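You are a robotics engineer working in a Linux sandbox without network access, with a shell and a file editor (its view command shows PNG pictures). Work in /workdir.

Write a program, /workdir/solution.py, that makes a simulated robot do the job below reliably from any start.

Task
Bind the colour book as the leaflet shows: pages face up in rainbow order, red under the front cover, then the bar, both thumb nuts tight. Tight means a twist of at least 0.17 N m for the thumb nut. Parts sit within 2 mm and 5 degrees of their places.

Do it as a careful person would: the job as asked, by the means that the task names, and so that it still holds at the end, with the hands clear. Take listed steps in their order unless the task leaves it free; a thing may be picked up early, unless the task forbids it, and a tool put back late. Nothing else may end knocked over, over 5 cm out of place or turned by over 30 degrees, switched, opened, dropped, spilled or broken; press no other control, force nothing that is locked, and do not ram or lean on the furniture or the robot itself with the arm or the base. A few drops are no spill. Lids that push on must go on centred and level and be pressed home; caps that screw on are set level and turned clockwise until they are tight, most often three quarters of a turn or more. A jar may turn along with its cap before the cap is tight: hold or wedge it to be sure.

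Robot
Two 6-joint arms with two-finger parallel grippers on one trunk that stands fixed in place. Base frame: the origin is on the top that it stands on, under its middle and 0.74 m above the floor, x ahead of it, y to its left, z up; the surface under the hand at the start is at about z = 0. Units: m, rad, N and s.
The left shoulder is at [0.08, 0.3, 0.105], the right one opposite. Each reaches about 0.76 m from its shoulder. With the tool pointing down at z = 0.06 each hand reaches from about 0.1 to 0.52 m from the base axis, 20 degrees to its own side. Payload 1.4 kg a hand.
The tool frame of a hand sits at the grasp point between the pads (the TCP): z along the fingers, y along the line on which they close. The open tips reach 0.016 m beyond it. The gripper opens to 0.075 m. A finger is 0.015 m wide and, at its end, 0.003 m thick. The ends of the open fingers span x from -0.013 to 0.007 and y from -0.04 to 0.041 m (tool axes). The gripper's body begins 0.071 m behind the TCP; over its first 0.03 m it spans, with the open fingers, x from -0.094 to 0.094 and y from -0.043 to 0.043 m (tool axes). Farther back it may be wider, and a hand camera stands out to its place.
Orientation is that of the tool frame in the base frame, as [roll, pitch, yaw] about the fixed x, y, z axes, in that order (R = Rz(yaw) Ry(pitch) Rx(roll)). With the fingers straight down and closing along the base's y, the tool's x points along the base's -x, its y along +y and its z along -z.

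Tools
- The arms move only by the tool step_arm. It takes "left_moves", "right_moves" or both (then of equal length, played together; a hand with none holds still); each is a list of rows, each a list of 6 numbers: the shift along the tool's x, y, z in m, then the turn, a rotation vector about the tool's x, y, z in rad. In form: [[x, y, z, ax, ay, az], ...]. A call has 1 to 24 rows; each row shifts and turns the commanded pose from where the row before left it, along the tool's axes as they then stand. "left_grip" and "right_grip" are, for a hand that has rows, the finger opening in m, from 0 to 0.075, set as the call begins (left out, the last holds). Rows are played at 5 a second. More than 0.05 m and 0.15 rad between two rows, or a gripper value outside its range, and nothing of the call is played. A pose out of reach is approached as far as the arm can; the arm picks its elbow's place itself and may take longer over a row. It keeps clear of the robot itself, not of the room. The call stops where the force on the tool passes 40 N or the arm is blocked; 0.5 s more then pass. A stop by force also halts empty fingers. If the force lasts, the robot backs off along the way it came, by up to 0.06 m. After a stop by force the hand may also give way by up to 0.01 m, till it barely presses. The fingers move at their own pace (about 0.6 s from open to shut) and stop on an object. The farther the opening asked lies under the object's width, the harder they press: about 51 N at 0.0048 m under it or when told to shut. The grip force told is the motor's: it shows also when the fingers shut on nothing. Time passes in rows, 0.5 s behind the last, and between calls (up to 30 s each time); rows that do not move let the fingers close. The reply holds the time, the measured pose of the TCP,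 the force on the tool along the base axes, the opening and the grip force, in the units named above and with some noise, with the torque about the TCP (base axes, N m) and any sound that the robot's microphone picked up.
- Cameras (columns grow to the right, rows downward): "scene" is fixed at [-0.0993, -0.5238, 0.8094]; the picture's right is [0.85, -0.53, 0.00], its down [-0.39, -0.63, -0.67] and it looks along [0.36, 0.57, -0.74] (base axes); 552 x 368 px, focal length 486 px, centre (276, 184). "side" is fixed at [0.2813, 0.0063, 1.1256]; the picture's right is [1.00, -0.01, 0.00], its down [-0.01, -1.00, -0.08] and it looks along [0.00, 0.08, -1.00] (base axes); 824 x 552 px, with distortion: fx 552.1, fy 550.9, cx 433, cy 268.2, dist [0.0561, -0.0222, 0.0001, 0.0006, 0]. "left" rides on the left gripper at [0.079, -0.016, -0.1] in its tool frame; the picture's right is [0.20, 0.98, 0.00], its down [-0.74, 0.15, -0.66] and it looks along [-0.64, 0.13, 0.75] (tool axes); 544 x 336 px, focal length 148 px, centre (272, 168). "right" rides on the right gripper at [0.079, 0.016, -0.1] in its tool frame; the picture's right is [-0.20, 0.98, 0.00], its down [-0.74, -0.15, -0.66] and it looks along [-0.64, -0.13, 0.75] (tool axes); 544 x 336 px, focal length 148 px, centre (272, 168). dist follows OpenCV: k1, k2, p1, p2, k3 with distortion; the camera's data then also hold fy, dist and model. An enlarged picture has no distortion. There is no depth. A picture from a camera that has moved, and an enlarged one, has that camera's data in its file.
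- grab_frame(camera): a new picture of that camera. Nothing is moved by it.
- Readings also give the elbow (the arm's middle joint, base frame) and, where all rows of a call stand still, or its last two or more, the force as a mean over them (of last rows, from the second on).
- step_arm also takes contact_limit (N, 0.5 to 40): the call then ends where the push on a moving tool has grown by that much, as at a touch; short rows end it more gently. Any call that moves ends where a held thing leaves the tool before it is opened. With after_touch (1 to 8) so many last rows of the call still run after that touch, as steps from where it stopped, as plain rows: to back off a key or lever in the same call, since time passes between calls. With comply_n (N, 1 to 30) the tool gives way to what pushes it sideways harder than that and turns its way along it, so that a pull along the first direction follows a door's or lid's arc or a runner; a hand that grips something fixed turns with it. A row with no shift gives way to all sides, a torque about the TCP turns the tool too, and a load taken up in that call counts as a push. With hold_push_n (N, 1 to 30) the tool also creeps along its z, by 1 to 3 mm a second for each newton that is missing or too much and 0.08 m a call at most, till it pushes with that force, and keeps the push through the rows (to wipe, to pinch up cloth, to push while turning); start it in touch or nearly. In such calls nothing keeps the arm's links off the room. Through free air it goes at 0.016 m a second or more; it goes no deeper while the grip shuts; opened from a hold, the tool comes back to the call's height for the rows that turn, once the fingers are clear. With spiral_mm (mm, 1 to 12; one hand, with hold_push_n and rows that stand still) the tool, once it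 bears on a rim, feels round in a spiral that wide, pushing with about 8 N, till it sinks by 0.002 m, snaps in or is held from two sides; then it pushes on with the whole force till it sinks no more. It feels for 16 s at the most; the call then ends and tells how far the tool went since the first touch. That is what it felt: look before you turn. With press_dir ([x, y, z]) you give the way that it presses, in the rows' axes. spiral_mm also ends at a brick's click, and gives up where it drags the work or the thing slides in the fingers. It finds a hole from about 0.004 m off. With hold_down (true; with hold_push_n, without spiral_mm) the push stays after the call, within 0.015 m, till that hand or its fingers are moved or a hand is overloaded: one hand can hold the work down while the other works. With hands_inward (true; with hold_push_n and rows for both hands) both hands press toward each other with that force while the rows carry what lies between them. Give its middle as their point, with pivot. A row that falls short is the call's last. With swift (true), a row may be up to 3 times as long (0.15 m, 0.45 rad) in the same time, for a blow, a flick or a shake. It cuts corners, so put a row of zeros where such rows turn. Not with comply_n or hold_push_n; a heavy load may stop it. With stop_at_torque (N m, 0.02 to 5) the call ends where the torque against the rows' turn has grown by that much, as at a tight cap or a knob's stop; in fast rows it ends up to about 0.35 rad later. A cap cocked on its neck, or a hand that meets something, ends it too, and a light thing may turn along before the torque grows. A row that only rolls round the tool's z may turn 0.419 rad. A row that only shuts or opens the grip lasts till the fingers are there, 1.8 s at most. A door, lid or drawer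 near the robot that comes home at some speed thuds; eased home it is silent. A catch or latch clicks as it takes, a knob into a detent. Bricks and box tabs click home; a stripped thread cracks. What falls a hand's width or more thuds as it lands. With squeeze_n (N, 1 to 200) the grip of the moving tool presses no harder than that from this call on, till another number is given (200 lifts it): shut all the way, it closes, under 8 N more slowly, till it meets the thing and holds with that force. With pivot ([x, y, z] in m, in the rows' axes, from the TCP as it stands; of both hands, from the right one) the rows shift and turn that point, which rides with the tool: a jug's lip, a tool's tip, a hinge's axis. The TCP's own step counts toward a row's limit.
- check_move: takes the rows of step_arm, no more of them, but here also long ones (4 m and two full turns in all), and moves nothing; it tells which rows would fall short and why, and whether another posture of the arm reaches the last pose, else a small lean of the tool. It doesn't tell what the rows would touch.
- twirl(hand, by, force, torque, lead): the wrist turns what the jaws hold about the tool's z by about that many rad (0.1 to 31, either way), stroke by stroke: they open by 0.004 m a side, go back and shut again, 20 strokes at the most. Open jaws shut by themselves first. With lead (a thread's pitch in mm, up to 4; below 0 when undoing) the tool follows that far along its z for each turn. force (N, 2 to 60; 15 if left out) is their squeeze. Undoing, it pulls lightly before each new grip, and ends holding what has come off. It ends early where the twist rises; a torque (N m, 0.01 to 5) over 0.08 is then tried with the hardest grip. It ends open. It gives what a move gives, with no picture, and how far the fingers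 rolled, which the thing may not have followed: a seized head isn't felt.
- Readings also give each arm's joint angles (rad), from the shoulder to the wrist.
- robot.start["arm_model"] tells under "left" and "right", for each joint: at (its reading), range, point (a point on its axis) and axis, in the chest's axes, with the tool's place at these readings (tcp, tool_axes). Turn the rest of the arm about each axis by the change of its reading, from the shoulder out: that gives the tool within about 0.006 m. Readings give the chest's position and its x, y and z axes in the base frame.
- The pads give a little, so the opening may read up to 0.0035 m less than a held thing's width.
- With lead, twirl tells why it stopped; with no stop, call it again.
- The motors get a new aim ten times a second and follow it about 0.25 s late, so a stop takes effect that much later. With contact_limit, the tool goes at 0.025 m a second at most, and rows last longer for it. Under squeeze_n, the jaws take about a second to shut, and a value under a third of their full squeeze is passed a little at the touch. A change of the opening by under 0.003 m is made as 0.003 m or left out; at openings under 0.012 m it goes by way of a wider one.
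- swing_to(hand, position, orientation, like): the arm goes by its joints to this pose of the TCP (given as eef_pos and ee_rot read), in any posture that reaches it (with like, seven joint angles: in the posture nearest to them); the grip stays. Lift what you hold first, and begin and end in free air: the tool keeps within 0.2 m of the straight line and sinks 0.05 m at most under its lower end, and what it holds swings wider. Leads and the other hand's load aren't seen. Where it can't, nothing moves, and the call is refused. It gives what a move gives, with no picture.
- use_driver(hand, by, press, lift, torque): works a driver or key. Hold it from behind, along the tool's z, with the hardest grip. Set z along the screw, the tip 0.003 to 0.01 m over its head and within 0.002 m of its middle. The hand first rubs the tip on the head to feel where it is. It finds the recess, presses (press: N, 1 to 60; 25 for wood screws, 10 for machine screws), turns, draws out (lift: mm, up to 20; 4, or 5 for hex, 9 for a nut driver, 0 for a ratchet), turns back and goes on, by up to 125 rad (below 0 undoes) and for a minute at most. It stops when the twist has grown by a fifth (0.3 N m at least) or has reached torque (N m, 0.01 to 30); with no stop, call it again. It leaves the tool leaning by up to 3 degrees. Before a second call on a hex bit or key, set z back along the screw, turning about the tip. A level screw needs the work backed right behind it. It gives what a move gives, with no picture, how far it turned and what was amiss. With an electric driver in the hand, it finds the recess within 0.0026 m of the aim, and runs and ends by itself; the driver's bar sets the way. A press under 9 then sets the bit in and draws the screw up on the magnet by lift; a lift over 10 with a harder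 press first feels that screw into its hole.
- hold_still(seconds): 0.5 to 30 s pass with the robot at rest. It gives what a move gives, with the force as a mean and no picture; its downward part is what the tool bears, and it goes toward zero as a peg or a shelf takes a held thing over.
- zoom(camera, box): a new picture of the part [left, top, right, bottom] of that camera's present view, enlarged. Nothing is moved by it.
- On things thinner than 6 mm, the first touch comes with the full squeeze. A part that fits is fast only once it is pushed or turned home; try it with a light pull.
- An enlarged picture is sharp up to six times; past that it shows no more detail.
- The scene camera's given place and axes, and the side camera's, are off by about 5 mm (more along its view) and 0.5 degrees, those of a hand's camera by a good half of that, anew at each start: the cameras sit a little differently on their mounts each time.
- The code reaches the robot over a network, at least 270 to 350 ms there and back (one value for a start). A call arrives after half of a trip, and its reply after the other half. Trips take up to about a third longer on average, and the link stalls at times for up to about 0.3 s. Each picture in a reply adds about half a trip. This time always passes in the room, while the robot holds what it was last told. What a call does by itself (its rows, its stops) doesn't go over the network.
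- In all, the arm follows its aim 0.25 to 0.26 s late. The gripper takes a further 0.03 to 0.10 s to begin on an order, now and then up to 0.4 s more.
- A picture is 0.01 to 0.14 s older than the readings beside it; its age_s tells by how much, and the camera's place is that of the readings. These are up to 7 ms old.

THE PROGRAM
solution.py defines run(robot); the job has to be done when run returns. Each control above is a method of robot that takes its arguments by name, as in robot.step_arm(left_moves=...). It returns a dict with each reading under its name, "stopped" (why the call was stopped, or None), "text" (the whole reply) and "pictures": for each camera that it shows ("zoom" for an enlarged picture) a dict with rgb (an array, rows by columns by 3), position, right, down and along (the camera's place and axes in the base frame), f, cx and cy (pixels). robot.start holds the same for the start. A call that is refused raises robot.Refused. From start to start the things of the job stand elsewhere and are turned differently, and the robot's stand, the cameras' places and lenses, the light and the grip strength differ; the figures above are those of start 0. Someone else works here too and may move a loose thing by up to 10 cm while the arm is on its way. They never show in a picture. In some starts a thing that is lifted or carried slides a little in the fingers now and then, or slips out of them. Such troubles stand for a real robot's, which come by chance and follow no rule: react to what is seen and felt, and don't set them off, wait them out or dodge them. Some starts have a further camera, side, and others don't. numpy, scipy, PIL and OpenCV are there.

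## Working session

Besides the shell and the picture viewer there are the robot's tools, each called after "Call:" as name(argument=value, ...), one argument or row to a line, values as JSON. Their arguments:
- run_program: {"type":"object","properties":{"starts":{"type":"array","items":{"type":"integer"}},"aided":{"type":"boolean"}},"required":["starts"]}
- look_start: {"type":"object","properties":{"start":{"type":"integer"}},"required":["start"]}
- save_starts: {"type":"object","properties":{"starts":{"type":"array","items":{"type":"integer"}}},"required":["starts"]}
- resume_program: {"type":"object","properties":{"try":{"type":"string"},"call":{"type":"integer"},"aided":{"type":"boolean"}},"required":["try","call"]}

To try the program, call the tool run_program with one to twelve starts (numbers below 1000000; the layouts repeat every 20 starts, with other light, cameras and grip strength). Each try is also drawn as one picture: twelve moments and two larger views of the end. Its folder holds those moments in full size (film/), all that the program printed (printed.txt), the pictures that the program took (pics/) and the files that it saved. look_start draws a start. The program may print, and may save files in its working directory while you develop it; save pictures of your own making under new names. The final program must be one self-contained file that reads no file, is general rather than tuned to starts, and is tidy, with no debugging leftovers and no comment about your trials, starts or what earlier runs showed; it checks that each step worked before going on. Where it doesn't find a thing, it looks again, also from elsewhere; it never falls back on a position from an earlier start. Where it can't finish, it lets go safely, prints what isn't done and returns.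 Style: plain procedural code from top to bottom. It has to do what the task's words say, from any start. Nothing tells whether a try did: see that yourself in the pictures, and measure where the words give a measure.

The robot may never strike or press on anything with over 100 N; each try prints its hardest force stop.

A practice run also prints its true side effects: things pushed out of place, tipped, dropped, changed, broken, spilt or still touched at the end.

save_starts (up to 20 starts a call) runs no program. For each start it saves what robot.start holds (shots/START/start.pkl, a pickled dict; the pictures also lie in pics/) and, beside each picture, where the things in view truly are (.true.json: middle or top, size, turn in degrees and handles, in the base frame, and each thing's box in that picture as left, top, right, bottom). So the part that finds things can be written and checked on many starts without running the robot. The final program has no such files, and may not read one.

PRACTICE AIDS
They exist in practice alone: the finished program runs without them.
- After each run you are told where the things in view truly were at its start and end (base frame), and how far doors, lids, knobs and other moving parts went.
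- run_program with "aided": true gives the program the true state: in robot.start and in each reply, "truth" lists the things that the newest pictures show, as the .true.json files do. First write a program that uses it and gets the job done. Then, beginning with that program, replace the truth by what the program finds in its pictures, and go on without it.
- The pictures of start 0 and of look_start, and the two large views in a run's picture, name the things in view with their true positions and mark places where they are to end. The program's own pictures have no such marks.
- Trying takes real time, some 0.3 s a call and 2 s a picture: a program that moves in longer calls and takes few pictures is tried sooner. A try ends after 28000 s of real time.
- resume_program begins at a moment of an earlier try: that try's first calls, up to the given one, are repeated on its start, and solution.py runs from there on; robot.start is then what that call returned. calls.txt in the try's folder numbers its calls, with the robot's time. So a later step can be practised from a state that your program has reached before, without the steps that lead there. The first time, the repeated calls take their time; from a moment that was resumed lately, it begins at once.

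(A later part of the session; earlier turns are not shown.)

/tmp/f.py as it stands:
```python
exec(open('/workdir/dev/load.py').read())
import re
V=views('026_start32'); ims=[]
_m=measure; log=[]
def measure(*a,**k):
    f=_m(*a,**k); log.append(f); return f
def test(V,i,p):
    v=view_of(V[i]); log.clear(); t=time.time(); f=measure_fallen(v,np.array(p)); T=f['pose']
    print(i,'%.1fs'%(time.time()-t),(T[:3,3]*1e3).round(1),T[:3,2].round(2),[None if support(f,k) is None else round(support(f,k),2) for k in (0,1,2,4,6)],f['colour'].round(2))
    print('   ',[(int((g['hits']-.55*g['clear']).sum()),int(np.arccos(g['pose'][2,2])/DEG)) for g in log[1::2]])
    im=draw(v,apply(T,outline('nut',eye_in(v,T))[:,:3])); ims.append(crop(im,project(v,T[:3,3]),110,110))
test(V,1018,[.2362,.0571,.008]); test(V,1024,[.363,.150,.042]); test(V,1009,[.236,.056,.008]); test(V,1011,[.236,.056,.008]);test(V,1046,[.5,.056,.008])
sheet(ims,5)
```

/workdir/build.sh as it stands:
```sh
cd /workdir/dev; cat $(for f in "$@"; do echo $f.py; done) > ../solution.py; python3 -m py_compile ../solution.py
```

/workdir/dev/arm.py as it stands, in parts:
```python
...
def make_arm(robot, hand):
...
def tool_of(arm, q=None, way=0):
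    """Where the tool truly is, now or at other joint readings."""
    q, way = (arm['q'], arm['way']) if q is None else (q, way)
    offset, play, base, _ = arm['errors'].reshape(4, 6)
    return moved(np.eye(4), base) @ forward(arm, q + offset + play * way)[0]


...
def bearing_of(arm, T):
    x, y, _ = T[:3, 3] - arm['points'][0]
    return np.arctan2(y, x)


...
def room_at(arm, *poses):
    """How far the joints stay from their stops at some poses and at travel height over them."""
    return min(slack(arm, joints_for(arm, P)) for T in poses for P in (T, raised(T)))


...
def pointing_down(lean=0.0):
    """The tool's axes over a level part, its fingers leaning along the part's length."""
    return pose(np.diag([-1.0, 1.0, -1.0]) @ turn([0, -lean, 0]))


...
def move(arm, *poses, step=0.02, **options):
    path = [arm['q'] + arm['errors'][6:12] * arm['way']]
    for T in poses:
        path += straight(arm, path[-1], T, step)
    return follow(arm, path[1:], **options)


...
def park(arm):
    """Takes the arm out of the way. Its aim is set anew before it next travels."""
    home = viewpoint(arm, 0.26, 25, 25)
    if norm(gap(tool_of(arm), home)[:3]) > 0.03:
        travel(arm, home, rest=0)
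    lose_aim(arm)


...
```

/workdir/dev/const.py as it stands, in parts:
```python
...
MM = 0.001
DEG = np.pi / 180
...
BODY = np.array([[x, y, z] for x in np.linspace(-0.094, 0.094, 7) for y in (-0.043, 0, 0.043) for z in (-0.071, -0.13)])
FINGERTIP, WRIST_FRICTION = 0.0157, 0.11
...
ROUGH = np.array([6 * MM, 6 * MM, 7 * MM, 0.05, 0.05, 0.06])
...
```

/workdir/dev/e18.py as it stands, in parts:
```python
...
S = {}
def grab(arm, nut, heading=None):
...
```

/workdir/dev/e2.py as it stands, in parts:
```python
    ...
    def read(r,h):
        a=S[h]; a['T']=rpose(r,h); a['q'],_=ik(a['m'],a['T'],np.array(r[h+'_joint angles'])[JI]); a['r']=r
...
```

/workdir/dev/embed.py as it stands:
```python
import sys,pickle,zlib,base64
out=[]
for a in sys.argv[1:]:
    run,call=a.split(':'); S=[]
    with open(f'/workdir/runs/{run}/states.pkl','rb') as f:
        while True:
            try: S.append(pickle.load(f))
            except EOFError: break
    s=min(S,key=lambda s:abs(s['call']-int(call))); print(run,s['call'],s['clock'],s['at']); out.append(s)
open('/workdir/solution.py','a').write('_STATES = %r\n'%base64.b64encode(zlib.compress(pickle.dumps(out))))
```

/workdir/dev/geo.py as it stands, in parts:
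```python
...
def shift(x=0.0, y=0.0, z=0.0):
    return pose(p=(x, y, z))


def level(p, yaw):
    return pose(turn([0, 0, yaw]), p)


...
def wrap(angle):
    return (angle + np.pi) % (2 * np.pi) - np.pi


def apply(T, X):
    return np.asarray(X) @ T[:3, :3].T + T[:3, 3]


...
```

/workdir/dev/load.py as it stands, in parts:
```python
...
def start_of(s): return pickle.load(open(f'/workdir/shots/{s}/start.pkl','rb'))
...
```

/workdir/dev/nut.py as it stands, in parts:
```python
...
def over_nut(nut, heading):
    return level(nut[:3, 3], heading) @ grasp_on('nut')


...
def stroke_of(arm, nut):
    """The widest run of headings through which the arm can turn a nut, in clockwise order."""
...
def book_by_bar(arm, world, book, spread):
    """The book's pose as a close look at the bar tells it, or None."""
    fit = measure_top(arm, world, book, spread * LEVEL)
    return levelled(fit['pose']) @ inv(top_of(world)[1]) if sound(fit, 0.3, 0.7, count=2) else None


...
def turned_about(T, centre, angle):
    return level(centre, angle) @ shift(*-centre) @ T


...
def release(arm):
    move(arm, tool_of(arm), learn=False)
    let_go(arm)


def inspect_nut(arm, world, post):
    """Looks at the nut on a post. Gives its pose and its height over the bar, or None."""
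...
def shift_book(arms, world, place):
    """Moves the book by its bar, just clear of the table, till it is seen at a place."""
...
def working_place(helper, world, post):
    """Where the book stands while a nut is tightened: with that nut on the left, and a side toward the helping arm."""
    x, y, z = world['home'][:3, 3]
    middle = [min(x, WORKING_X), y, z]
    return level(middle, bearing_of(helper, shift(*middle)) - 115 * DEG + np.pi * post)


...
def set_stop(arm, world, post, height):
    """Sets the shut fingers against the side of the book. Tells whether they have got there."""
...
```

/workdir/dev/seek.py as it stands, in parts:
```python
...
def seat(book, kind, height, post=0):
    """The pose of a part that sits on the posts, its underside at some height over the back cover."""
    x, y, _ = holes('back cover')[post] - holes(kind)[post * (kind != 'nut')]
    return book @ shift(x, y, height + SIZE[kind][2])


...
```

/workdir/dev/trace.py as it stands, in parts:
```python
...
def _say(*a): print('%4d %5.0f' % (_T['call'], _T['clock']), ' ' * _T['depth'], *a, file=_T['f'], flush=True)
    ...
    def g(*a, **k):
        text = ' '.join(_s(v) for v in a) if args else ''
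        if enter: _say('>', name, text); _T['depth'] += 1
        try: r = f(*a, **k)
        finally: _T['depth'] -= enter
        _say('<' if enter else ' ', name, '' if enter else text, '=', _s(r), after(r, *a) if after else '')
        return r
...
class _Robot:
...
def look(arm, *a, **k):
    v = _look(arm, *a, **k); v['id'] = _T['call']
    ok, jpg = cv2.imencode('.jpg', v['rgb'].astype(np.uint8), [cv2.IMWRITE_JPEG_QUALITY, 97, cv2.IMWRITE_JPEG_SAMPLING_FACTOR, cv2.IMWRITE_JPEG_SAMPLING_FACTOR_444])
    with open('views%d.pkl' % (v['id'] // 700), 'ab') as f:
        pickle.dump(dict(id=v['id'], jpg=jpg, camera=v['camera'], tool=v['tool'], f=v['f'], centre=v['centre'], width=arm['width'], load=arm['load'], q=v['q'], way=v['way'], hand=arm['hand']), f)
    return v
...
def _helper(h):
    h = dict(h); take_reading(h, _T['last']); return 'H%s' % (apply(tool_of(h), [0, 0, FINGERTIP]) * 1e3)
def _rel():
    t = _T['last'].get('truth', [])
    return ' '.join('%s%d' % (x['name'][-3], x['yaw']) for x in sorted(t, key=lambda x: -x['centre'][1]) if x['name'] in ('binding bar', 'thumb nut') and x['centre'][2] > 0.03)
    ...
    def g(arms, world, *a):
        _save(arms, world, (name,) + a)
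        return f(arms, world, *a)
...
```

View /tmp/a.png

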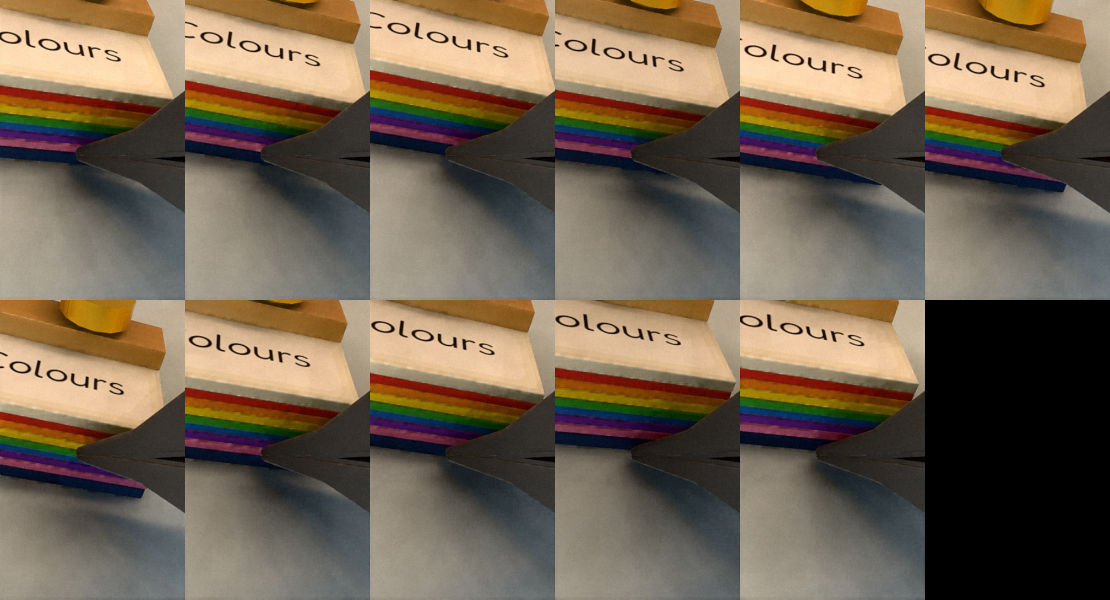

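```bash
cd /workdir && for r in 037 038 039 040 041 042 043 044; do echo == $r; grep -h "OVER" runs/${r}_start*/trace.txt | cut -c12-170 | head -24; done | head -150
```

```text
== 037
 OVER hold 5
 OVER a 4 raw 0.39 [-4.6  3.   0.8] H8 w22.4 z55.4 t1.1 bar -115 rel 51
 OVER a 8 raw 0.42 [-7.7  4.9 -0.7] H7 w22.4 z56.0 t0.7 bar -118 rel 51
 OVER a 12 raw 0.52 [-5.8  5.7  0.6] H7 w22.4 z55.6 t0.2 bar -120 rel 50
 OVER a 5 raw -0.24 [ 4.2 -4.3  0.3] H7 w22.1 z56.1 t0.4 bar -119 rel 51
 OVER a -2 raw -0.33 [ 5.9 -5.4  0.8] H7 w22.1 z56.1 t1.5 bar -115 rel 51
 OVER a -9 raw -0.42 [ 6.1 -6.2  1.9] H6 w22.4 z56.0 t2.5 bar -111 rel 52
 OVER a -15 raw -0.45 [ 3.7 -5.6  0.3] H7 w22.4 z56.0 t3.4 bar -107 rel 54
 OVER a -22 raw -0.51 [ 4.9 -5.5  2.9] H6 w22.4 z56.2 t4.5 bar -103 rel 56
 OVER a -18 raw -0.03 [-11.6   5.5  -1. ] H6 w22.4 z55.6 t3.8 bar -106 rel 57
 OVER a -13 raw -0.01 [-10.8   6.7  -1.1] H6 w22.4 z55.6 t2.8 bar -109 rel 56
 OVER a -9 raw 0.24 [-6.6  6.3  1. ] H5 w22.4 z55.7 t2.2 bar -111 rel 56
 OVER a -4 raw 0.31 [-7.6  6.5 -1. ] H6 w22.1 z55.5 t1.4 bar -113 rel 56
 OVER a 0 raw 0.40 [-3.7  4.   0.5] H6 w22.1 z55.4 t0.5 bar -116 rel 56
 OVER hold 5 press 15
 OVER a 4 raw 0.55 [-4.4  4.2 12.9] H7 w22.4 z53.1 t0.7 bar -116 rel 54
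 OVER a -3 raw -0.34 [ 6.5 -5.4 12.4] H6 w22.1 z53.0 t0.1 bar -116 rel 54
 OVER a -10 raw -0.57 [ 4.7 -3.8 12.3] H7 w22.4 z52.8 t0.6 bar -116 rel 57
 OVER a -8 raw -0.15 [-6.5  3.2 11.8] H6 w22.4 z52.5 t1.0 bar -115 rel 57
 OVER a -6 raw 0.23 [ 3.7 -3.4  9.2] H7 w22.4 z52.8 t1.0 bar -115 rel 57
 OVER a -4 raw 0.30 [ 1.3 -2.4  7.9] H6 w22.1 z52.6 t0.8 bar -116 rel 57
 OVER a -2 raw 0.39 [-6.5  2.8  8.2] H6 w22.1 z51.7 t0.6 bar -116 rel 57
 OVER a 0 raw 0.42 [-4.3  5.2 12.3] H6 w22.1 z52.5 t0.9 bar -116 rel 56
 OVER a 0 raw 0.26 [ 6.6 -3.1 -0.6] H6 w22.1 z55.2 t0.8 bar -116 rel 55
== 038
 OVER wedge low -0.0008722780091890807 [0.9 4.  9. ]
 OVER grab 4.0 {'name': 'thumb nut', 'centre': [0.337, 0.061, 0.044], 'size': [0.025, 0.025, 0.012], 'yaw': -62.0, 'tilt': 0, 'foot_top_z': [0.038, 0.05]}
 OVER a 9 raw 0.41 w22.1 z58.4 t0.4 bar -119 rel 50
 OVER a 18 raw 0.40 w22.1 z59.2 t0.8 bar -121 rel 43
 OVER a 28 raw 0.48 w22.1 z59.5 t2.0 bar -124 rel 37
 OVER a 37 raw 0.57 w22.1 z59.2 t2.4 bar -124 rel 29
 OVER back
 OVER a 30 raw -0.04 w22.1 z58.2 t0.9 bar -120 rel 29
 OVER a 23 raw -0.08 w22.1 z58.1 t0.6 bar -113 rel 28
 OVER a 16 raw -0.14 w22.1 z58.5 t1.1 bar -108 rel 29
 OVER a 9 raw -0.10 w22.1 z58.1 t0.9 bar -101 rel 29
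 OVER a 2 raw -0.12 w22.1 z58.3 t0.7 bar -94 rel 29
 OVER a -5 raw -0.07 w22.1 z58.2 t0.1 bar -87 rel 29
 OVER a -11 raw -0.13 w22.1 z58.1 t0.2 bar -80 rel 29
 OVER a -18 raw -0.14 w22.1 z58.1 t0.3 bar -73 rel 29
 OVER a -25 raw -0.10 w22.1 z58.2 t0.3 bar -66 rel 29
 OVER a -32 raw -0.08 w22.1 z58.0 t0.1 bar -59 rel 29
 OVER forth
 OVER a -25 raw 0.15 w22.1 z57.9 t0.4 bar -66 rel 29
 OVER a -18 raw 0.12 w22.1 z57.8 t0.3 bar -73 rel 29
 OVER a -11 raw 0.14 w22.1 z57.8 t0.4 bar -80 rel 29
 OVER a -5 raw 0.13 w22.1 z58.1 t0.4 bar -87 rel 29
 OVER a 2 raw 0.14 w22.1 z58.0 t0.6 bar -93 rel 29
 OVER a 9 raw 0.14 w22.1 z58.1 t0.7 bar -100 rel 29
== 039
 OVER wedge low -0.0011029388051245308 [1.2 3.3 8.6]
 OVER grab 10.0 {'name': 'thumb nut', 'centre': [0.335, 0.062, 0.044], 'size': [0.025, 0.025, 0.012], 'yaw': -56.0, 'tilt': 0, 'foot_top_z': [0.038, 0.05]}
 OVER a 9 raw 0.36 w22.1 z57.8 t0.2 bar -113 rel 51
 OVER a 18 raw 0.45 w22.1 z58.8 t1.2 bar -116 rel 45
 OVER a 28 raw 0.49 w22.1 z59.7 t2.3 bar -118 rel 39
 OVER a 37 raw 0.54 w22.1 z60.6 t3.5 bar -121 rel 33
 OVER a 46 raw 0.65 w22.1 z60.4 t3.8 bar -121 rel 25
== 040
 OVER grab 30
 OVER p3 t(0, 0) 50:0.17 47:0.16 Fz0 M-0.04 -0.04 w23.8 z57.0 t0.7 bar -109 [0]
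 OVER p0 t(0, 0) 44:0.20 41:0.20 Fz-0 M-0.12 0.09 w23.8 z57.6 t0.7 bar -110 [0]
 OVER p-3 t(0, 0) 40:0.14 38:0.16 Fz-3 M0.16 0.01 w23.8 z60.1 t0.8 bar -114 [2]
 OVER p3 t(0, 0) 36:0.18 33:0.18 Fz1 M-0.18 0.08 w23.8 z57.1 t0.7 bar -114 [0]
 OVER p10 t(0, 0) 29:0.16 26:0.18 Fz3 M-0.18 0.17 w23.8 z56.4 t0.9 bar -114 [0]
 OVER p6 t(3, 0) 23:0.20 20:0.18 Fz4 M-0.41 -0.08 w23.5 z56.2 t2.5 bar -114 [1]
 OVER p6 t(-3, 0) 20:0.16 17:0.17 Fz2 M0.43 -0.00 w23.5 z56.3 t2.7 bar -114 [2]
 OVER p6 t(0, 3) 17:0.16 16:0.10 Fz4 M-0.09 -0.11 w22.7 z55.5 t2.1 bar -114 [0]
 OVER p6 t(0, -3) 17:0.10 15:0.18 Fz-1 M0.14 0.00 w22.1 z54.7 t3.8 bar -114 [0]
 OVER p3 t(0, 0) 14:0.20 11:0.18 Fz2 M0.03 -0.19 w22.1 z55.6 t1.9 bar -116 [1]
 OVER grab 6.0
 OVER p3 t(0, 0) 10:0.19 6:0.19 Fz-1 M-0.09 -0.02 w22.1 z56.8 t0.2 bar -117 [0]
 OVER p0 t(0, 0) 3:0.20 -1:0.19 Fz-0 M-0.09 0.07 w22.1 z57.3 t0.0 bar -117 [0]
 OVER p-3 t(0, 0) -2:0.21 -3:0.18 Fz-4 M0.11 -0.16 w22.1 z60.9 t1.8 bar -122 [2]
 OVER p3 t(0, 0) -6:0.23 -10:0.25 Fz1 M-0.08 0.03 w22.1 z57.8 t1.4 bar -122 [1]
 OVER p10 t(0, 0) -13:0.25 -16:0.23 Fz4 M0.15 0.21 w22.1 z56.5 t1.7 bar -122 [0]
 OVER p6 t(3, 0) -20:0.26 -23:0.28 Fz3 M-0.46 -0.18 w22.1 z56.3 t2.3 bar -122 [1]
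 OVER p6 t(-3, 0) -26:0.21 -29:0.21 Fz6 M0.54 0.20 w22.4 z55.8 t2.8 bar -122 [0]
 OVER p6 t(0, 3) -33:0.28 -37:0.26 Fz5 M-0.18 -0.08 w22.1 z56.4 t1.2 bar -122 [1]
 OVER p6 t(0, -3) -40:0.30 -43:0.25 Fz4 M-0.22 -0.05 w22.1 z55.7 t4.4 bar -122 [1]
 OVER p3 t(0, 0) -45:0.22 -48:0.25 Fz3 M0.38 -0.09 w22.1 z56.1 t2.2 bar -124 [0]
 OVER grab 29.0
 OVER p0 t(0, 0) -51:0.28 -56:0.34 -65:0.32 -73:0.33 -80:0.40 -88:0.35 -97:0.39 -106:0.41 Fz2 M0.16 -0.15 w22.4 z58.8 t4.2 bar -137 [4]
== 041
 OVER grab 10.0
 OVER p3 t(0, 0) 51:0.21 50:0.37 46:0.41 42:0.47 Fz0 M-0.15 0.23 w22.4 z56.7 t0.1 bar -112 [0]
 OVER p0 t(0, 0) 42:-0.14 42:-0.09 Fz2 M-0.10 0.03 w22.1 z56.6 t1.0 bar -93 [1]
 OVER wedge 0 0 5.4
 OVER p3 t(0, 0) 42:0.17 42:0.17 42:0.23 36:0.17 32:0.17 27:0.19 Fz1 M0.06 0.00 w22.1 z55.9 t0.5 bar -111 [0]
 OVER p0 t(0, 0) 27:-0.14 27:-0.18 Fz2 M0.09 0.01 w22.1 z56.6 t0.8 bar -90 [0]
 OVER wedge 0 14 -1.0
 OVER p3 t(0, 0) 28:0.16 27:0.14 27:0.14 27:0.23 26:0.47 22:0.62 Fz4 M0.07 0.25 w22.4 z56.7 t0.3 bar -114 [0]
 OVER p0 t(0, 0) 22:-0.12 22:-0.14 Fz0 M-0.01 0.08 w22.4 z56.3 t1.1 bar -96 [0]
 OVER wedge 0.008 0 12.3
 OVER p3 t(0, 0) 22:0.16 22:0.12 20:0.26 17:0.29 10:0.30 8:0.32 Fz0 M0.23 0.08 w22.4 z56.3 t0.4 bar -114 [0]
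 OVER p0 t(0, 0) 8:-0.12 8:-0.22 Fz2 M-0.06 -0.09 w22.1 z56.2 t0.9 bar -94 [0]
 OVER wedge 0 14 -1.0
 OVER p3 t(0, 0) 9:0.15 9:0.08 8:0.17 9:0.43 6:0.72 Fz3 M0.16 0.17 w22.4 z56.2 t0.4 bar -114 [0]
 OVER p0 t(0, 0) 6:-0.12 6:-0.13 Fz2 M0.04 -0.01 w22.4 z56.5 t0.6 bar -97 [0]
 OVER wedge 0.017 0 20.5
 OVER p3 t(0, 0) 7:0.16 6:0.15 6:0.42 5:0.48 3:0.48 -4:0.27 Fz5 M0.33 0.00 w22.4 z56.0 t2.2 bar -118 [0]
 OVER p0 t(0, 0) -5:-0.15 -4:-0.16 Fz2 M-0.13 -0.10 w22.4 z57.0 t0.7 bar -98 [1]
 OVER wedge 0 0 6.1
 OVER p3 t(0, 0) -5:0.20 -4:0.24 -8:0.23 -13:0.23 -18:0.25 -23:0.23 Fz4 M0.11 -0.13 w22.4 z55.5 t0.6 bar -112 [1]
 OVER p0 t(0, 0) -22:-0.12 -23:-0.06 Fz-1 M-0.13 -0.09 w22.1 z56.4 t0.6 bar -91 [0]
 OVER wedge 0 0 4.7
 OVER p3 t(0, 0) -22:0.21 -23:0.07 -23:0.18 -24:0.21 -29:0.24 -35:0.26 Fz4 M-0.07 0.09 w22.1 z55.7 t0.6 bar -112 [0]
 OVER p0 t(0, 0) -34:-0.12 -35:-0.11 Fz-1 M-0.14 0.04 w22.1 z56.2 t0.7 bar -91 [0]
== 042
== 043
 OVER height 0.007174346606660942
 OVER grab 22.0
== 044
 OVER height 0.007118622081301651
 OVER grab 28.0
 OVER p3 t(0, 0) -130:0.17 -130:0.27 -134:0.33 -137:0.30 -141:0.35 -140:0.51 -141:0.74 -140:0.61 -140:0.85 Fz5 M-0.32 0.11 w22.7 z54.9 t3.3 bar -104 [0]
```

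```bash
cd /workdir && ls runs/041_start45 runs/040_start45; for r in 038 040 041; do echo == $r; f=$(ls runs/${r}_start45/*.py runs/${r}*.py 2>/dev/null | head -1); [ -n "$f" ] && sed -n '/^def wedge/,/^$/p' $f | cut -c1-200; done; grep -n "def wedge" -A9 dev/e1[4-7].py | cut -c1-220; grep -h " travel \| move " runs/041_start45/trace.txt | head -6 | cut -c1-200
```

```text
runs/040_start45:
calls.txt
film
film.png
pics
printed.txt
solution.py
trace.txt
views1.pkl

runs/041_start45:
calls.txt
film
film.png
pics
printed.txt
solution.py
trace.txt
views1.pkl
== 038
def wedge(arm, world):
    book = world['book']
    travel(arm, raised(over_nut(seat(book, 'nut', stack_height(world), 1), clear_heading(arm, book, 1))), right_grip=0.075)
    book = book_by_bar(arm, world, book, ROUGH)
    tool = book @ shift(0.058, -0.033, 0.001) @ pose(turn([40 * DEG, 0, 0])) @ HALF_TURN @ shift(z=0.0157) @ pointing_down()
    travel(arm, shift(z=0.035) @ tool, tool, learn=False, right_grip=0.0)
    for f in (3, 6, 10, 14): move(arm, tool, learn=False, push=f)
    _say('OVER wedge low', lowest_finger(tool_of(arm), 0), _force(arm))

== 040
def wedge(arm, world, pushes=()):
    book = world['book']
    travel(arm, raised(over_nut(seat(book, 'nut', stack_height(world), 1), clear_heading(arm, book, 1))), right_grip=0.075)
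    book = book_by_bar(arm, world, book, ROUGH)
    tool = book @ shift(0.058, -0.033, 0.001) @ pose(turn([40 * DEG, 0, 0])) @ HALF_TURN @ shift(z=0.0157) @ pointing_down()
    travel(arm, shift(z=0.035) @ tool, tool, learn=False, right_grip=0.0)
    for f in pushes: move(arm, tool, learn=False, push=f)

== 041
def wedge(arm, world, pushes=()):
    book = world['book']
    travel(arm, raised(over_nut(seat(book, 'nut', stack_height(world), 1), clear_heading(arm, book, 1))), right_grip=0.075)
    book = book_by_bar(arm, world, book, ROUGH)
    tool = book @ shift(0.058, -0.033, 0.001) @ pose(turn([40 * DEG, 0, 0])) @ HALF_TURN @ shift(z=0.0157) @ pointing_down()
    travel(arm, shift(z=0.035) @ tool, tool, learn=False, right_grip=0.0)
    S['wedge'] = tool
    for f in pushes: move(arm, tool, learn=False, push=f)

dev/e17.py:3:def wedge(arm, world):
dev/e17.py-4-    book = world['book']
dev/e17.py-5-    travel(arm, raised(over_nut(seat(book, 'nut', stack_height(world), 1), clear_heading(arm, book, 1))), right_grip=0.075)
dev/e17.py-6-    book = book_by_bar(arm, world, book, ROUGH)
dev/e17.py-7-    tool = book @ shift(0.058, -0.033, 0.001) @ pose(turn([40 * DEG, 0, 0])) @ HALF_TURN @ shift(z=0.0157) @ pointing_down()
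dev/e17.py-8-    travel(arm, shift(z=0.035) @ tool, tool, learn=False, right_grip=0.0)
dev/e17.py-9-    for f in (3, 6, 10, 14): move(arm, tool, learn=False, push=f)
dev/e17.py-10-    _say('OVER wedge low', lowest_finger(tool_of(arm), 0), _force(arm))
dev/e17.py-11-
dev/e17.py-12-
 862  1486    travel L (327.9 56.8 80.0 y177.8 t180.0) = True [-0.2  0.6 -0.3  0.9 -2.3  3.8]
 865  1491    travel L (295.6 409.9 120.0 y-155.0 t174.3) = True [ 3.6  4.4  1.3  6.  -5.6 10. ]
 867  1496    travel R (296.8 -33.4 80.0 y143.4 t180.0) = True [ 0.1 -0.9  1.9  2.3  3.8  0.4]
 870  1505    travel R (238.2 -17.8 52.8 y-107.0 t140.0) (238.2 -17.8 17.8 y-107.0 t140.0) = True [1.8 1.7 0.8 2.4 2.5 3.1]
 871  1507    move R (238.2 -17.8 17.8 y-107.0 t140.0) = True (array([ -0.9,  -1.9,  -2.8,   7. ,   4.3, -14.6]), array([0.8, 3.2, 2.5]))
 872  1509    move R (238.2 -17.8 17.8 y-107.0 t140.0) = True (array([-2.5, -1.3, -4. ,  4.1, 20.4, -5.9]), array([-0.4, -5.9,  1.1]))
```

```bash
cd /workdir && cat dev/p2.py; cat dev/load.py; python3 dev/tt.py 045_start45 | cut -c1-230 | head -50
```

```text
exec(open('/workdir/dev/load.py').read())
for _f in ('seek','hand'): exec(open(f'/workdir/dev/{_f}.py').read())
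exec(open('/workdir/dev/const_036.txt').read()); exec(open('/workdir/dev/nut_hold036.txt').read())
class R: start=start_of(0)
L,H=make_arm(R,'left'),make_arm(R,'right')
print(H['limits'])
import sys
for x in (0.29,):
 for lean,roll in ((40,0),(45,90),(45,-90),(55,90),(55,-90)):
  for delta in (15,30):
    out=[]
    for y in (-0.025,0.06,0.215):
      for post in (0,1):
        c=level([x,y,0.005],0); d=bearing_of(H,shift(-0.01,-0.055)@c); n=d-delta*DEG
        frame=level(c[:3,3],n-np.pi/2); book=frame@level([0,0,0],np.pi*post)
        spot=frame@shift(0.052,-0.027,0.0045)
        tool=level(spot[:3,3],d)@pointing_down(lean*DEG)@level([0,0,-FINGERTIP],roll*DEG)
        nut=seat(book,'nut',0.033,post)
        st=stroke_of(L,nut); ok=[h for h in st if gap_between_hands(tool,over_nut(nut,h))>0.012]
        low=(apply(tool,HAND_BALLS[1:,:3])[:,2]-HAND_BALLS[1:,3]).min()
        if post==0: out.append('| r%.2f'%room_at(H,tool))
        out.append('%d..%d(%d)'%((ok[0]-n)/DEG,(ok[-1]-n)/DEG,5*len(ok)-5) if ok else '-')
    print(x,lean,roll,delta,'low%.0f'%(low*1e3),*out)
import pickle, json, glob, time
for _f in ('const','geo','vis','det','arm'): exec(open(f'/workdir/dev/{_f}.py').read())
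np.set_printoptions(precision=3,suppress=True,linewidth=200)
def rpose(r,h): return pose(Rotation.from_euler('xyz',r[h+'_ee_rot']).as_matrix(),r[h+'_eef_pos'])
def draw(view,X,im=None,col=(0,255,255),k=1):
    if im is None: im=cv2.resize(view['rgb'],None,fx=k,fy=k,interpolation=cv2.INTER_CUBIC).clip(0,255).astype(np.uint8)
    for u in (project(view,X)+.5)*k-.5:
        if np.abs(u).max()<9000: cv2.circle(im,tuple(np.round(u).astype(int).tolist()),0 if k==1 else 1,col,-1)
    return im
def sheet(ims,n,f='/tmp/a.png'):
    ims=list(ims)+[np.zeros_like(ims[0])]*(-len(ims)%n)
    cv2.imwrite(f,np.vstack([np.hstack(ims[i:i+n]) for i in range(0,len(ims),n)])[:,:,::-1])
def things(s):
    th={}
    for f in glob.glob(f'/workdir/shots/{s}/pics/*.true.json'):
        for t in json.load(open(f))['things']: th[(t['name'],tuple(t['centre']))]=t
    return list(th.values())
def start_of(s): return pickle.load(open(f'/workdir/shots/{s}/start.pkl','rb'))
def review(e,width=0.053):
    v=e['view']; p=dict(rgb=v['rgb'],f=v['f'],cx=v['centre'][0]+.5,cy=v['centre'][1]+.5)
    return make_view(p,v['camera'],v['tool'],e.get('width',width))
def crop(im,u,w,h):
    u=np.round(u).astype(int); im=np.pad(im,((h,h),(w,w),(0,0))); u=np.clip(u,0,[im.shape[1]-2*w,im.shape[0]-2*h])
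    return im[u[1]:u[1]+2*h,u[0]:u[0]+2*w]
def views(run):
    out={}
    for name in glob.glob(f'/workdir/runs/{run}/views*.pkl'):
      with open(name,'rb') as f:
        while True:
            try: e=pickle.load(f)
            except EOFError: break
            out[e['id']]=e
    return out
def view_of(e):
    rgb=cv2.imdecode(e['jpg'],1).astype(np.float32)
    return dict(make_view(dict(rgb=rgb,f=e['f'],cx=e['centre'][0]+.5,cy=e['centre'][1]+.5),e['camera'],e['tool'],e['width']),q=e['q'],way=e['way'])
1070 1944   shift L lean 0 ('292.5', '19.8', '-114.6') ('290.0', '-5.0', '-62.9')
1079 1966   shift R lean 0 ('289.9', '-4.7', '-63.5') ('290.0', '-5.0', '-62.9')
1084 1979 < shift_book = True
    .28 | rel/bar 52/-62 52/-62 H [291.6 -56.8   8.9] [291.6 -56.8   8.9] t1.2
    .51 | rel/bar 48/-63 48/-63 H [290.  -56.    8.1] [290.  -56.    8.1] t1.1
    .38 | rel/bar 43/-64 43/-64 H [289.1 -55.7   8.3] [289.1 -55.7   8.3] t1.6
    .43 | rel/bar 38/-65 38/-65 H [288.2 -55.5   8.3] [288.2 -55.5   8.3] t0.8
    .40 | rel/bar 34/-67 34/-67 H [287.  -55.    8.2] [287.  -55.    8.2] t1.0
    .46 | rel/bar 29/-68 29/-68 H [285.8 -54.8   8. ] [285.8 -54.8   8. ] t0.7
1110 2025 tightening_stroke = True past 40
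1117 2035 < turn_till_tight = True
1122 2050   shift R lean 0 ('292.8', '-3.7', '-68.6') ('290.0', '-5.0', '-62.9')
1124 2053 < shift_book = True
    .40* | rel/bar 27/-70 27/-70 H [285.5 -52.9  10. ] [285.5 -52.9  10. ] t1.6
    .44* | rel/bar 25/-73 25/-73 H [282.4 -53.    8.3] [282.4 -53.    8.3] t1.5
1144 2091 tightening_stroke = True past 53
1151 2101 < turn_till_tight = True
1156 2115   shift R lean 0 ('294.2', '-2.4', '-73.7') ('290.0', '-5.0', '-62.9')
1165 2136   shift R lean 0 ('291.7', '-3.4', '-63.5') ('290.0', '-5.0', '-62.9')
1167 2138 < shift_book = True
1171 2150 STOP step_arm stopped in row 9 (right hand): the force on the tool passed its limit at 42 N (the rea
1171 2150 move R (265.9 -78.5 18.0 y138.9 t130.0) = False (array([ -2.7, -2.8, -4.6, -10. , 24.4, -1.7]), arra
    .24* | rel/bar 20/-66 20/-66 H [282.4 -65.6   4.6] [282.4 -65.6   4.6] t1.6
    .22* | rel/bar 13/-66 13/-66 H [282.4 -65.6   4.7] [282.4 -65.6   4.7] t1.5
    .23* | rel/bar 7/-66 7/-66 H [282.4 -65.6   4.7] [282.4 -65.6   4.7] t1.5
    .21* | rel/bar 0/-66 0/-66 H [282.4 -65.6   4.7] [282.4 -65.6   4.7] t1.5
    .26* | rel/bar -7/-66 -7/-66 H [282.5 -65.6   4.7] [282.5 -65.6   4.7] t1.6
    .23* | rel/bar -12/-67 -12/-67 H [282.5 -65.6   4.7] [282.5 -65.6   4.7] t1.4
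    .23* | rel/bar -18/-67 -18/-67 H [282.4 -65.6   4.7] [282.4 -65.6   4.7] t1.2
    .30* | rel/bar -25/-67 -25/-67 H [282.5 -65.6   4.7] [282.5 -65.6   4.7] t1.3
    .28* | rel/bar -32/-67 -32/-67 H [282.5 -65.6   4.7] [282.5 -65.6   4.7] t1.4
    .26* | rel/bar -38/-67 -38/-67 H [282.5 -65.6   4.6] [282.5 -65.6   4.6] t1.1
    .21* | rel/bar -45/-67 -45/-67 H [282.5 -65.6   4.6] [282.5 -65.6   4.6] t1.1
    .31* | rel/bar -52/-67 -52/-67 H [282.5 -65.6   4.6] [282.5 -65.6   4.6] t1.1
    .31* | rel/bar -58/-67 -58/-67 H [282.4 -65.7   4.6] [282.4 -65.7   4.6] t1.0
    .36* | rel/bar -65/-67 -65/-67 H [282.4 -65.7   4.6] [282.4 -65.7   4.6] t1.0
    .37* | rel/bar -70/-68 -70/-68 H [282.4 -65.6   4.6] [282.4 -65.6   4.6] t1.2
    .44* | rel/bar -77/-68 -77/-68 H [282.3 -65.6   4.6] [282.3 -65.6   4.6] t0.9
    .39* | rel/bar -83/-68 -83/-68 H [282.3 -65.6   4.6] [282.3 -65.6   4.6] t1.1
    .42* | rel/bar -90/-68 -90/-68 H [282.2 -65.6   4.5] [282.2 -65.6   4.5] t1.0
1200 2204 tightening_stroke = False past 173
    .20* | rel/bar -90/-68 -90/-68 H [282.2 -65.5   4.6] [282.2 -65.5   4.6] t1.3
    .03 | rel/bar -90/-68 -90/-68 H [282.2 -65.5   4.6] [282.2 -65.5   4.6] t1.1
    .22 | rel/bar -91/-68 -91/-68 H [282.2 -65.5   4.6] [282.2 -65.5   4.6] t1.3
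    .40 | rel/bar -95/-68 -95/-68 H [282.2 -65.5   4.6] [282.2 -65.5   4.6] t1.3
    .39 | rel/bar -100/-69 -100/-69 H [281.8 -65.3   4.6] [281.8 -65.3   4.6] t0.9
    .48 | rel/bar -105/-70 -105/-70 H [281.7 -65.    4.7] [281.7 -65.    4.7] t1.0
    .49 | rel/bar -110/-71 -110/-71 H [281.3 -65.1   4.6] [281.3 -65.1   4.6] t0.7
    .51 | rel/bar -117/-71 -117/-71 H [281.1 -65.    4.6] [281.1 -65.    4.6] t0.9
    .75 | rel/bar -117/-74 -117/-74 H [278.  -64.4   4.1] [278.  -64.4   4.1] t0.5
```

```bash
cd /workdir && cat > dev/e20.py <<'E'

def experiment(arms, world):
    world['home'] = level([0.33, -0.005, world['book'][2, 3]], -90 * DEG)
    arm, helper = arms
    shift_book(arms, world, working_place(helper, world, 0) @ level([0, 0, 0], 10 * DEG)); park(arm)
    set_stop(helper, world, 0, 0.009)
    book = book_by_bar(helper, world, world['book'], ROUGH)
    nut, _ = inspect_nut(arm, world, 0)
    t = [int(x[1:]) for x in _rel().split()] or None
    look(arm); t = [int(x[1:]) for x in _rel().split()]; yaw0 = t[1]
    grab(arm, nut, (t[0] + 21) % 45 + 45)
    back = shift(*-0.01 * book[:3, 1]); last = 90
    for heading, lean, roll, z in [(85, 50, 90, 10), (85, 50, 90, 8), (85, 50, 90, 13), (85, 40, 90, 10), (85, 40, 90, 8), (100, 50, 90, 10), (113, 50, 90, 10), (113, 60, 90, 10),
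                                   (113, 50, -90, 10), (113, 50, -90, 8), (113, 50, -90, 13), (85, 50, -90, 10), (85, 40, -90, 10), (85, 40, -90, 8), (100, 40, -90, 8), (100, 50, -90, 8)]:
        T = book @ level([0.052, -0.031, z * MM - 0.005], heading * DEG) @ pointing_down(lean * DEG) @ level([0, 0, -FINGERTIP], roll * DEG)
        up = shift(z=0.004 if roll == last else 0.05)
        if roll != last: up = back @ back @ up
        last = roll
        move(helper, back @ tool_of(helper), up @ back @ tool_of(helper), up @ back @ T, step=0.01, learn=False)
        miss = (up @ T - tool_of(helper))[2, 3]
        move(helper, back @ T, T, step=0.004, learn=False)
        t = [int(x[1:]) for x in _rel().split()]; r0 = t[0] - t[1]; out = []
        for k in range(9):
            S['a'] += 0.08
            move(arm, turned_about(S['tool'], S['centre'], -S['a']), learn=False, push=5)
            r = arm['twist']
            t = [int(x[1:]) for x in _rel().split()]; out.append('%d:%.2f' % (wrap((t[0] - t[1]) * DEG) / DEG, r))
            if r > 0.55 or abs(wrap((t[0] - t[1] - r0) * DEG)) > 5 * DEG: break
        H = _helper(helper)
        _say('OVER', heading, lean, roll, z, H, *out[-4:], 'bar', t[1] - yaw0)
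        S['a'] -= 0.1 * r + (yaw0 - t[1]) * DEG
        move(arm, turned_about(S['tool'], S['centre'], -S['a']), learn=False, push=0)
    release(arm)
E
sh build.sh const geo vis det arm seek hand nut trace e18 e20 && python3 dev/embed.py 036_start45:1070
```

```text
036_start45 1070 1942.8 ('tighten', 0)
```

Call:
resume_program(
  try="036_start45",
  call=1070,
  aided=true,
)

```text
start 45: the program ran to its end; ended at 2443 s after 196 calls; force stops 0; side effects: none; picture: runs/048_start45/film.png
truly, at the start (base frame, m): back cover middle [0.347, -0.005, 0.024], turned -90.0 degrees; pink page middle [0.364, 0.222, 0.016], turned -1.0 degrees; purple page middle [0.39, -0.411, 0.016], turned 0.0 degrees; blue page middle [0.39, -0.159, 0.016], turned 0.0 degrees; green page middle [0.366, 0.39, 0.016], turned -1.0 degrees; yellow page middle [0.362, 0.138, 0.016], turned -1.0 degrees; orange page middle [0.39, -0.327, 0.016], turned 0.0 degrees; red page middle [0.365, 0.306, 0.016], turned -1.0 degrees; front cover middle [0.39, -0.243, 0.016], turned 0.0 degrees; binding bar middle [0.239, 0.216, 0.01], turned -91.0 degrees; thumb nut middle [0.265, -0.175, 0.012], turned 180.0 degrees; thumb nut middle [0.249, -0.254, 0.012], turned -29.0 degrees; right page board middle [0.35, -0.285, 0.007], turned -90.0 degrees; left page board middle [0.324, 0.265, 0.007], turned -91.0 degrees; blue t-shirt middle [0.611, 0.389, 0.036], its own corners (two of the hem, then the upper outer ends) [[0.532, 0.385, 0.005], [0.604, 0.393, 0.005], [0.66, 0.291, 0.005], [0.556, 0.466, 0.005]], the middle of its top edge [0.695, 0.367, 0.009], 21% lying open; washing basket middle [0.608, 0.38, 0.03], turned -90.0 degrees
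truly, at the end (base frame, m): back cover middle [0.299, -0.002, 0.024], turned -52.0 degrees; pink page middle [0.299, -0.002, 0.006], turned -52.0 degrees; purple page middle [0.299, -0.002, 0.009], turned -52.0 degrees; blue page middle [0.299, -0.002, 0.012], turned -52.0 degrees; green page middle [0.298, -0.002, 0.015], turned -52.0 degrees; yellow page middle [0.298, -0.002, 0.018], turned -52.0 degrees; orange page middle [0.299, -0.002, 0.021], turned -52.0 degrees; red page middle [0.298, -0.002, 0.024], turned -52.0 degrees; front cover middle [0.298, -0.002, 0.028], turned -52.0 degrees; binding bar middle [0.312, 0.009, 0.034], turned -52.0 degrees; thumb nut middle [0.283, 0.047, 0.044], turned -49.0 degrees; thumb nut middle [0.342, -0.029, 0.044], turned -73.0 degrees; right page board middle [0.35, -0.285, 0.007], turned -90.0 degrees; left page board middle [0.325, 0.268, 0.007], turned -91.0 degrees; colour book leaflet middle [0.602, -0.028, 0.133], turned -87.0 degrees
```

```bash
cd /workdir && grep -E "OVER|Error|Trace|STOP" runs/048_start45/trace.txt | cut -c1-200
```

```text
1099  2006  OVER grab 66
1104  2018  OVER 85 50 90 10 H[302.3 -56.6   7.8] 52:0.22 49:0.30 44:0.24 bar -4
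1110  2032  OVER 85 50 90 8 H[302.2 -56.9   6.7] 44:0.31 38:0.18 33:0.21 bar -3
1116  2045  OVER 85 50 90 13 H[304.  -56.6  12.7] 33:0.27 29:0.27 26:0.37 bar -3
1122  2058  OVER 85 40 90 10 H[303.4 -59.1   8. ] 24:0.38 24:0.55 24:0.62 bar -6
1127  2069  OVER 85 40 90 8 H[302.6 -58.3   7.4] 22:0.23 17:0.16 bar -3
1132  2080  OVER 100 50 90 10 H[302.6 -57.4   7.6] 18:0.52 11:0.17 bar -3
1137  2092  OVER 113 50 90 10 H[302.4 -58.3   7.8] 11:0.45 11:0.60 bar -4
1144  2106  OVER 113 60 90 10 H[301.5 -58.1   7.9] 9:0.48 9:0.53 6:0.43 2:0.41 bar -6
1158  2145  OVER 113 50 -90 10 H[281.7 -76.8  63.9] 2:0.24 2:0.28 2:0.15 2:0.24 bar -42
1172  2182  OVER 113 50 -90 8 H[273.3 -82.6  70.5] 2:0.20 2:0.28 2:0.22 0:0.29 bar -39
1186  2220  OVER 113 50 -90 13 H[265.7 -87.2  78.2] 2:0.28 2:0.29 2:0.11 2:0.27 bar -41
1201  2260  OVER 85 50 -90 10 H[257.4 -92.5  83.5] 2:0.25 2:0.29 2:0.20 2:0.26 bar -40
1216  2302  OVER 85 40 -90 10 H[247.9 -99.3  89.9] 2:0.24 2:0.27 2:0.32 2:0.23 bar -40
1231  2345  OVER 85 40 -90 8 H[ 240.5 -105.6   98.5] 2:0.25 2:0.21 2:0.29 2:0.25 bar -40
1246  2388  OVER 100 40 -90 8 H[ 237.  -111.1  104.3] 2:0.25 2:0.17 2:0.20 2:0.26 bar -40
1261  2433  OVER 100 50 -90 8 H[ 227.9 -115.9  111.5] 2:0.23 2:0.20 2:0.27 2:0.30 bar -40
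```

```bash
cd /workdir && grep -n -B1 -A8 "HAND_BALLS" dev/const_036.txt | head -30; sed -n '/^def gap_between_hands/,/^$/p' dev/nut_hold036.txt; cat > dev/p3.py <<'E'
exec(open('/workdir/dev/load.py').read())
for _f in ('seek','hand'): exec(open(f'/workdir/dev/{_f}.py').read())
exec(open('/workdir/dev/const_036.txt').read()); exec(open('/workdir/dev/nut_hold036.txt').read())
class R: start=start_of(0)
L,H=make_arm(R,'left'),make_arm(R,'right')
for x in (0.29,0.31):
 for lean in (35,40):
  for delta in (0,15):
    for y in (-0.025,0.06,0.215):
      out=[]
      for post in (0,1):
        c=level([x,y,0.005],0); d=bearing_of(H,c)+delta*DEG
        frame=level(c[:3,3],d); book=frame@level([0,0,0],np.pi*(1-post))
        tool=frame@shift(-0.063,0,0.002)@pointing_down(lean*DEG)@shift(z=-FINGERTIP)
        nut=seat(book,'nut',0.033,post)
        st=stroke_of(L,nut); g=[gap_between_hands(tool,over_nut(nut,h)) for h in st]
        low=apply(tool,BODY); low=low[low[:,2].argmin()]
        if post==0: out.append('r%.2f low%s'%(room_at(H,tool),(low*1e3).round()))
        out.append('%d..%d '%((st[0]-d)/DEG,(st[-1]-d)/DEG)+''.join(str(int(np.clip(v/0.005,0,9))) for v in g[::2]))
      print(x,lean,delta,y,*out)
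E
python3 dev/p3.py
```

```text
45-BODY = np.array([[x, y, z] for x in np.linspace(-0.094, 0.094, 7) for y in (-0.043, 0, 0.043) for z in (-0.071, -0.13)])
46:HAND_BALLS = MM * np.array([[0, 0, 2, 16], [-15, 0, -24, 26], [-50, 0, -32, 20], [-44, 0, -100, 34], [-44, 0, -165, 60],
47-                            [-44, 0, -240, 50], [35, 0, -105, 20], [79, 0, -100, 30]]
48-                           + [[x, y, -58, 24] for x in (-76, -44, -12) for y in (-27, 27)])
49-FINGERTIP, WRIST = 0.0157, (-0.044, 0, -0.24)
50-OPEN, TRAVEL_HEIGHT, EASY_REACH, FULL_REACH, MOST_LEAN = 0.075, 0.08, 0.378, 0.5, 40 * DEG
51-
52-# How each kind is handled: how far below its top the fingertips go, the squeeze, and where it waits beside the posts.
53-GRIP_DEPTH = {'page': 0.0055, 'front cover': 0.0065, 'bar': 0.0062, 'nut': 0.008}
54-SQUEEZE = {'page': 35, 'front cover': 35, 'bar': 35, 'nut': 50}
def gap_between_hands(A, B):
    centres, radii = HAND_BALLS[:, :3], HAND_BALLS[:, 3]
    return (norm(apply(A, centres)[:, None] - apply(B, centres), axis=2) - radii - radii[:, None]).min()

0.29 35 0 -0.025 r0.53 low[ 201. -198.   24.] 12..-207 00000013433210000000000 11..-208 00000245543200000000000
0.29 35 0 0.06 r0.77 low[ 224. -123.   24.] 14..-205 00000012443320000000000 14..-205 00000246553200000000000
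0.29 35 0 0.215 r0.97 low[252.  24.  24.] 33..-186 10000000134433200000000 35..-184 00000002465542000000000
0.29 35 15 -0.025 r0.56 low[ 249. -215.   24.] -2..-222 00000244332100000000000 -4..-224 00024655420000000000000
0.29 35 15 0.06 r0.81 low[ 274. -134.   24.] 0..-219 00000134332100000000000 -2..-222 00013555421000000000000
0.29 35 15 0.215 r0.92 low[303.  21.  24.] 20..-199 00000001343321000000000 20..-199 00000135554310000000000
0.29 40 0 -0.025 r0.43 low[ 201. -199.   13.] 12..-207 00000024655432000000000 11..-208 00001357765310000000000
0.29 40 0 0.06 r0.67 low[ 223. -124.   13.] 14..-205 00000023655442000000000 14..-205 00001257765410000000000
0.29 40 0 0.215 r1.12 low[251.  23.  13.] 33..-186 20000000246554320000000 35..-184 00000002477654200000000
0.29 40 15 -0.025 r0.47 low[ 249. -216.   13.] -2..-222 00001356544210000000000 -4..-224 00024776542000000000000
0.29 40 15 0.06 r0.71 low[ 273. -135.   13.] 0..-219 00001256554310000000000 -2..-222 00024676642000000000000
0.29 40 15 0.215 r1.07 low[302.  20.  13.] 20..-199 00000012565543100000000 20..-199 00000136766530000000000
0.31 35 0 -0.025 r0.57 low[ 214. -194.   24.] 16..-203 000000020000000 16..-203 00000136554200000000000
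0.31 35 0 0.06 r0.82 low[ 237. -120.   24.] 18..-201 00000002443321000000000 18..-201 00000135554310000000000
0.31 35 0 0.215 r0.95 low[266.  26.  24.] 36..-183 20000000024433200000000 38..-181 00000001355542100000000
0.31 35 15 -0.025 r0.61 low[ 261. -213.   24.] 2..-217 00000134332100000000000 0..-219 00013555431000000000000
0.31 35 15 0.06 r0.86 low[ 286. -133.   24.] 4..-215 00000124433200000000000 2..-217 00002455432000000000000
0.31 35 15 0.215 r0.90 low[316.  21.  24.] 22..-197 00000001343321000000000 22..-197 00000024554320000000000
0.31 40 0 -0.025 r0.48 low[ 213. -195.   13.] 16..-203 000000130000000 16..-203 00000246766420000000000
0.31 40 0 0.06 r0.72 low[ 236. -121.   13.] 18..-201 00000013565543100000000 18..-201 00000246766430000000000
0.31 40 0 0.215 r1.11 low[265.  25.  13.] 36..-183 31000000135654420000000 38..-181 10000002467664300000000
0.31 40 15 -0.025 r0.52 low[ 261. -214.   13.] 2..-217 00001246554320000000000 0..-219 00013676653000000000000
0.31 40 15 0.06 r0.76 low[ 286. -134.   13.] 4..-215 00000246554320000000000 2..-217 00013577654100000000000
0.31 40 15 0.215 r1.06 low[316.  20.  13.] 22..-197 00000012465543200000000 22..-197 00000135776541000000000
```

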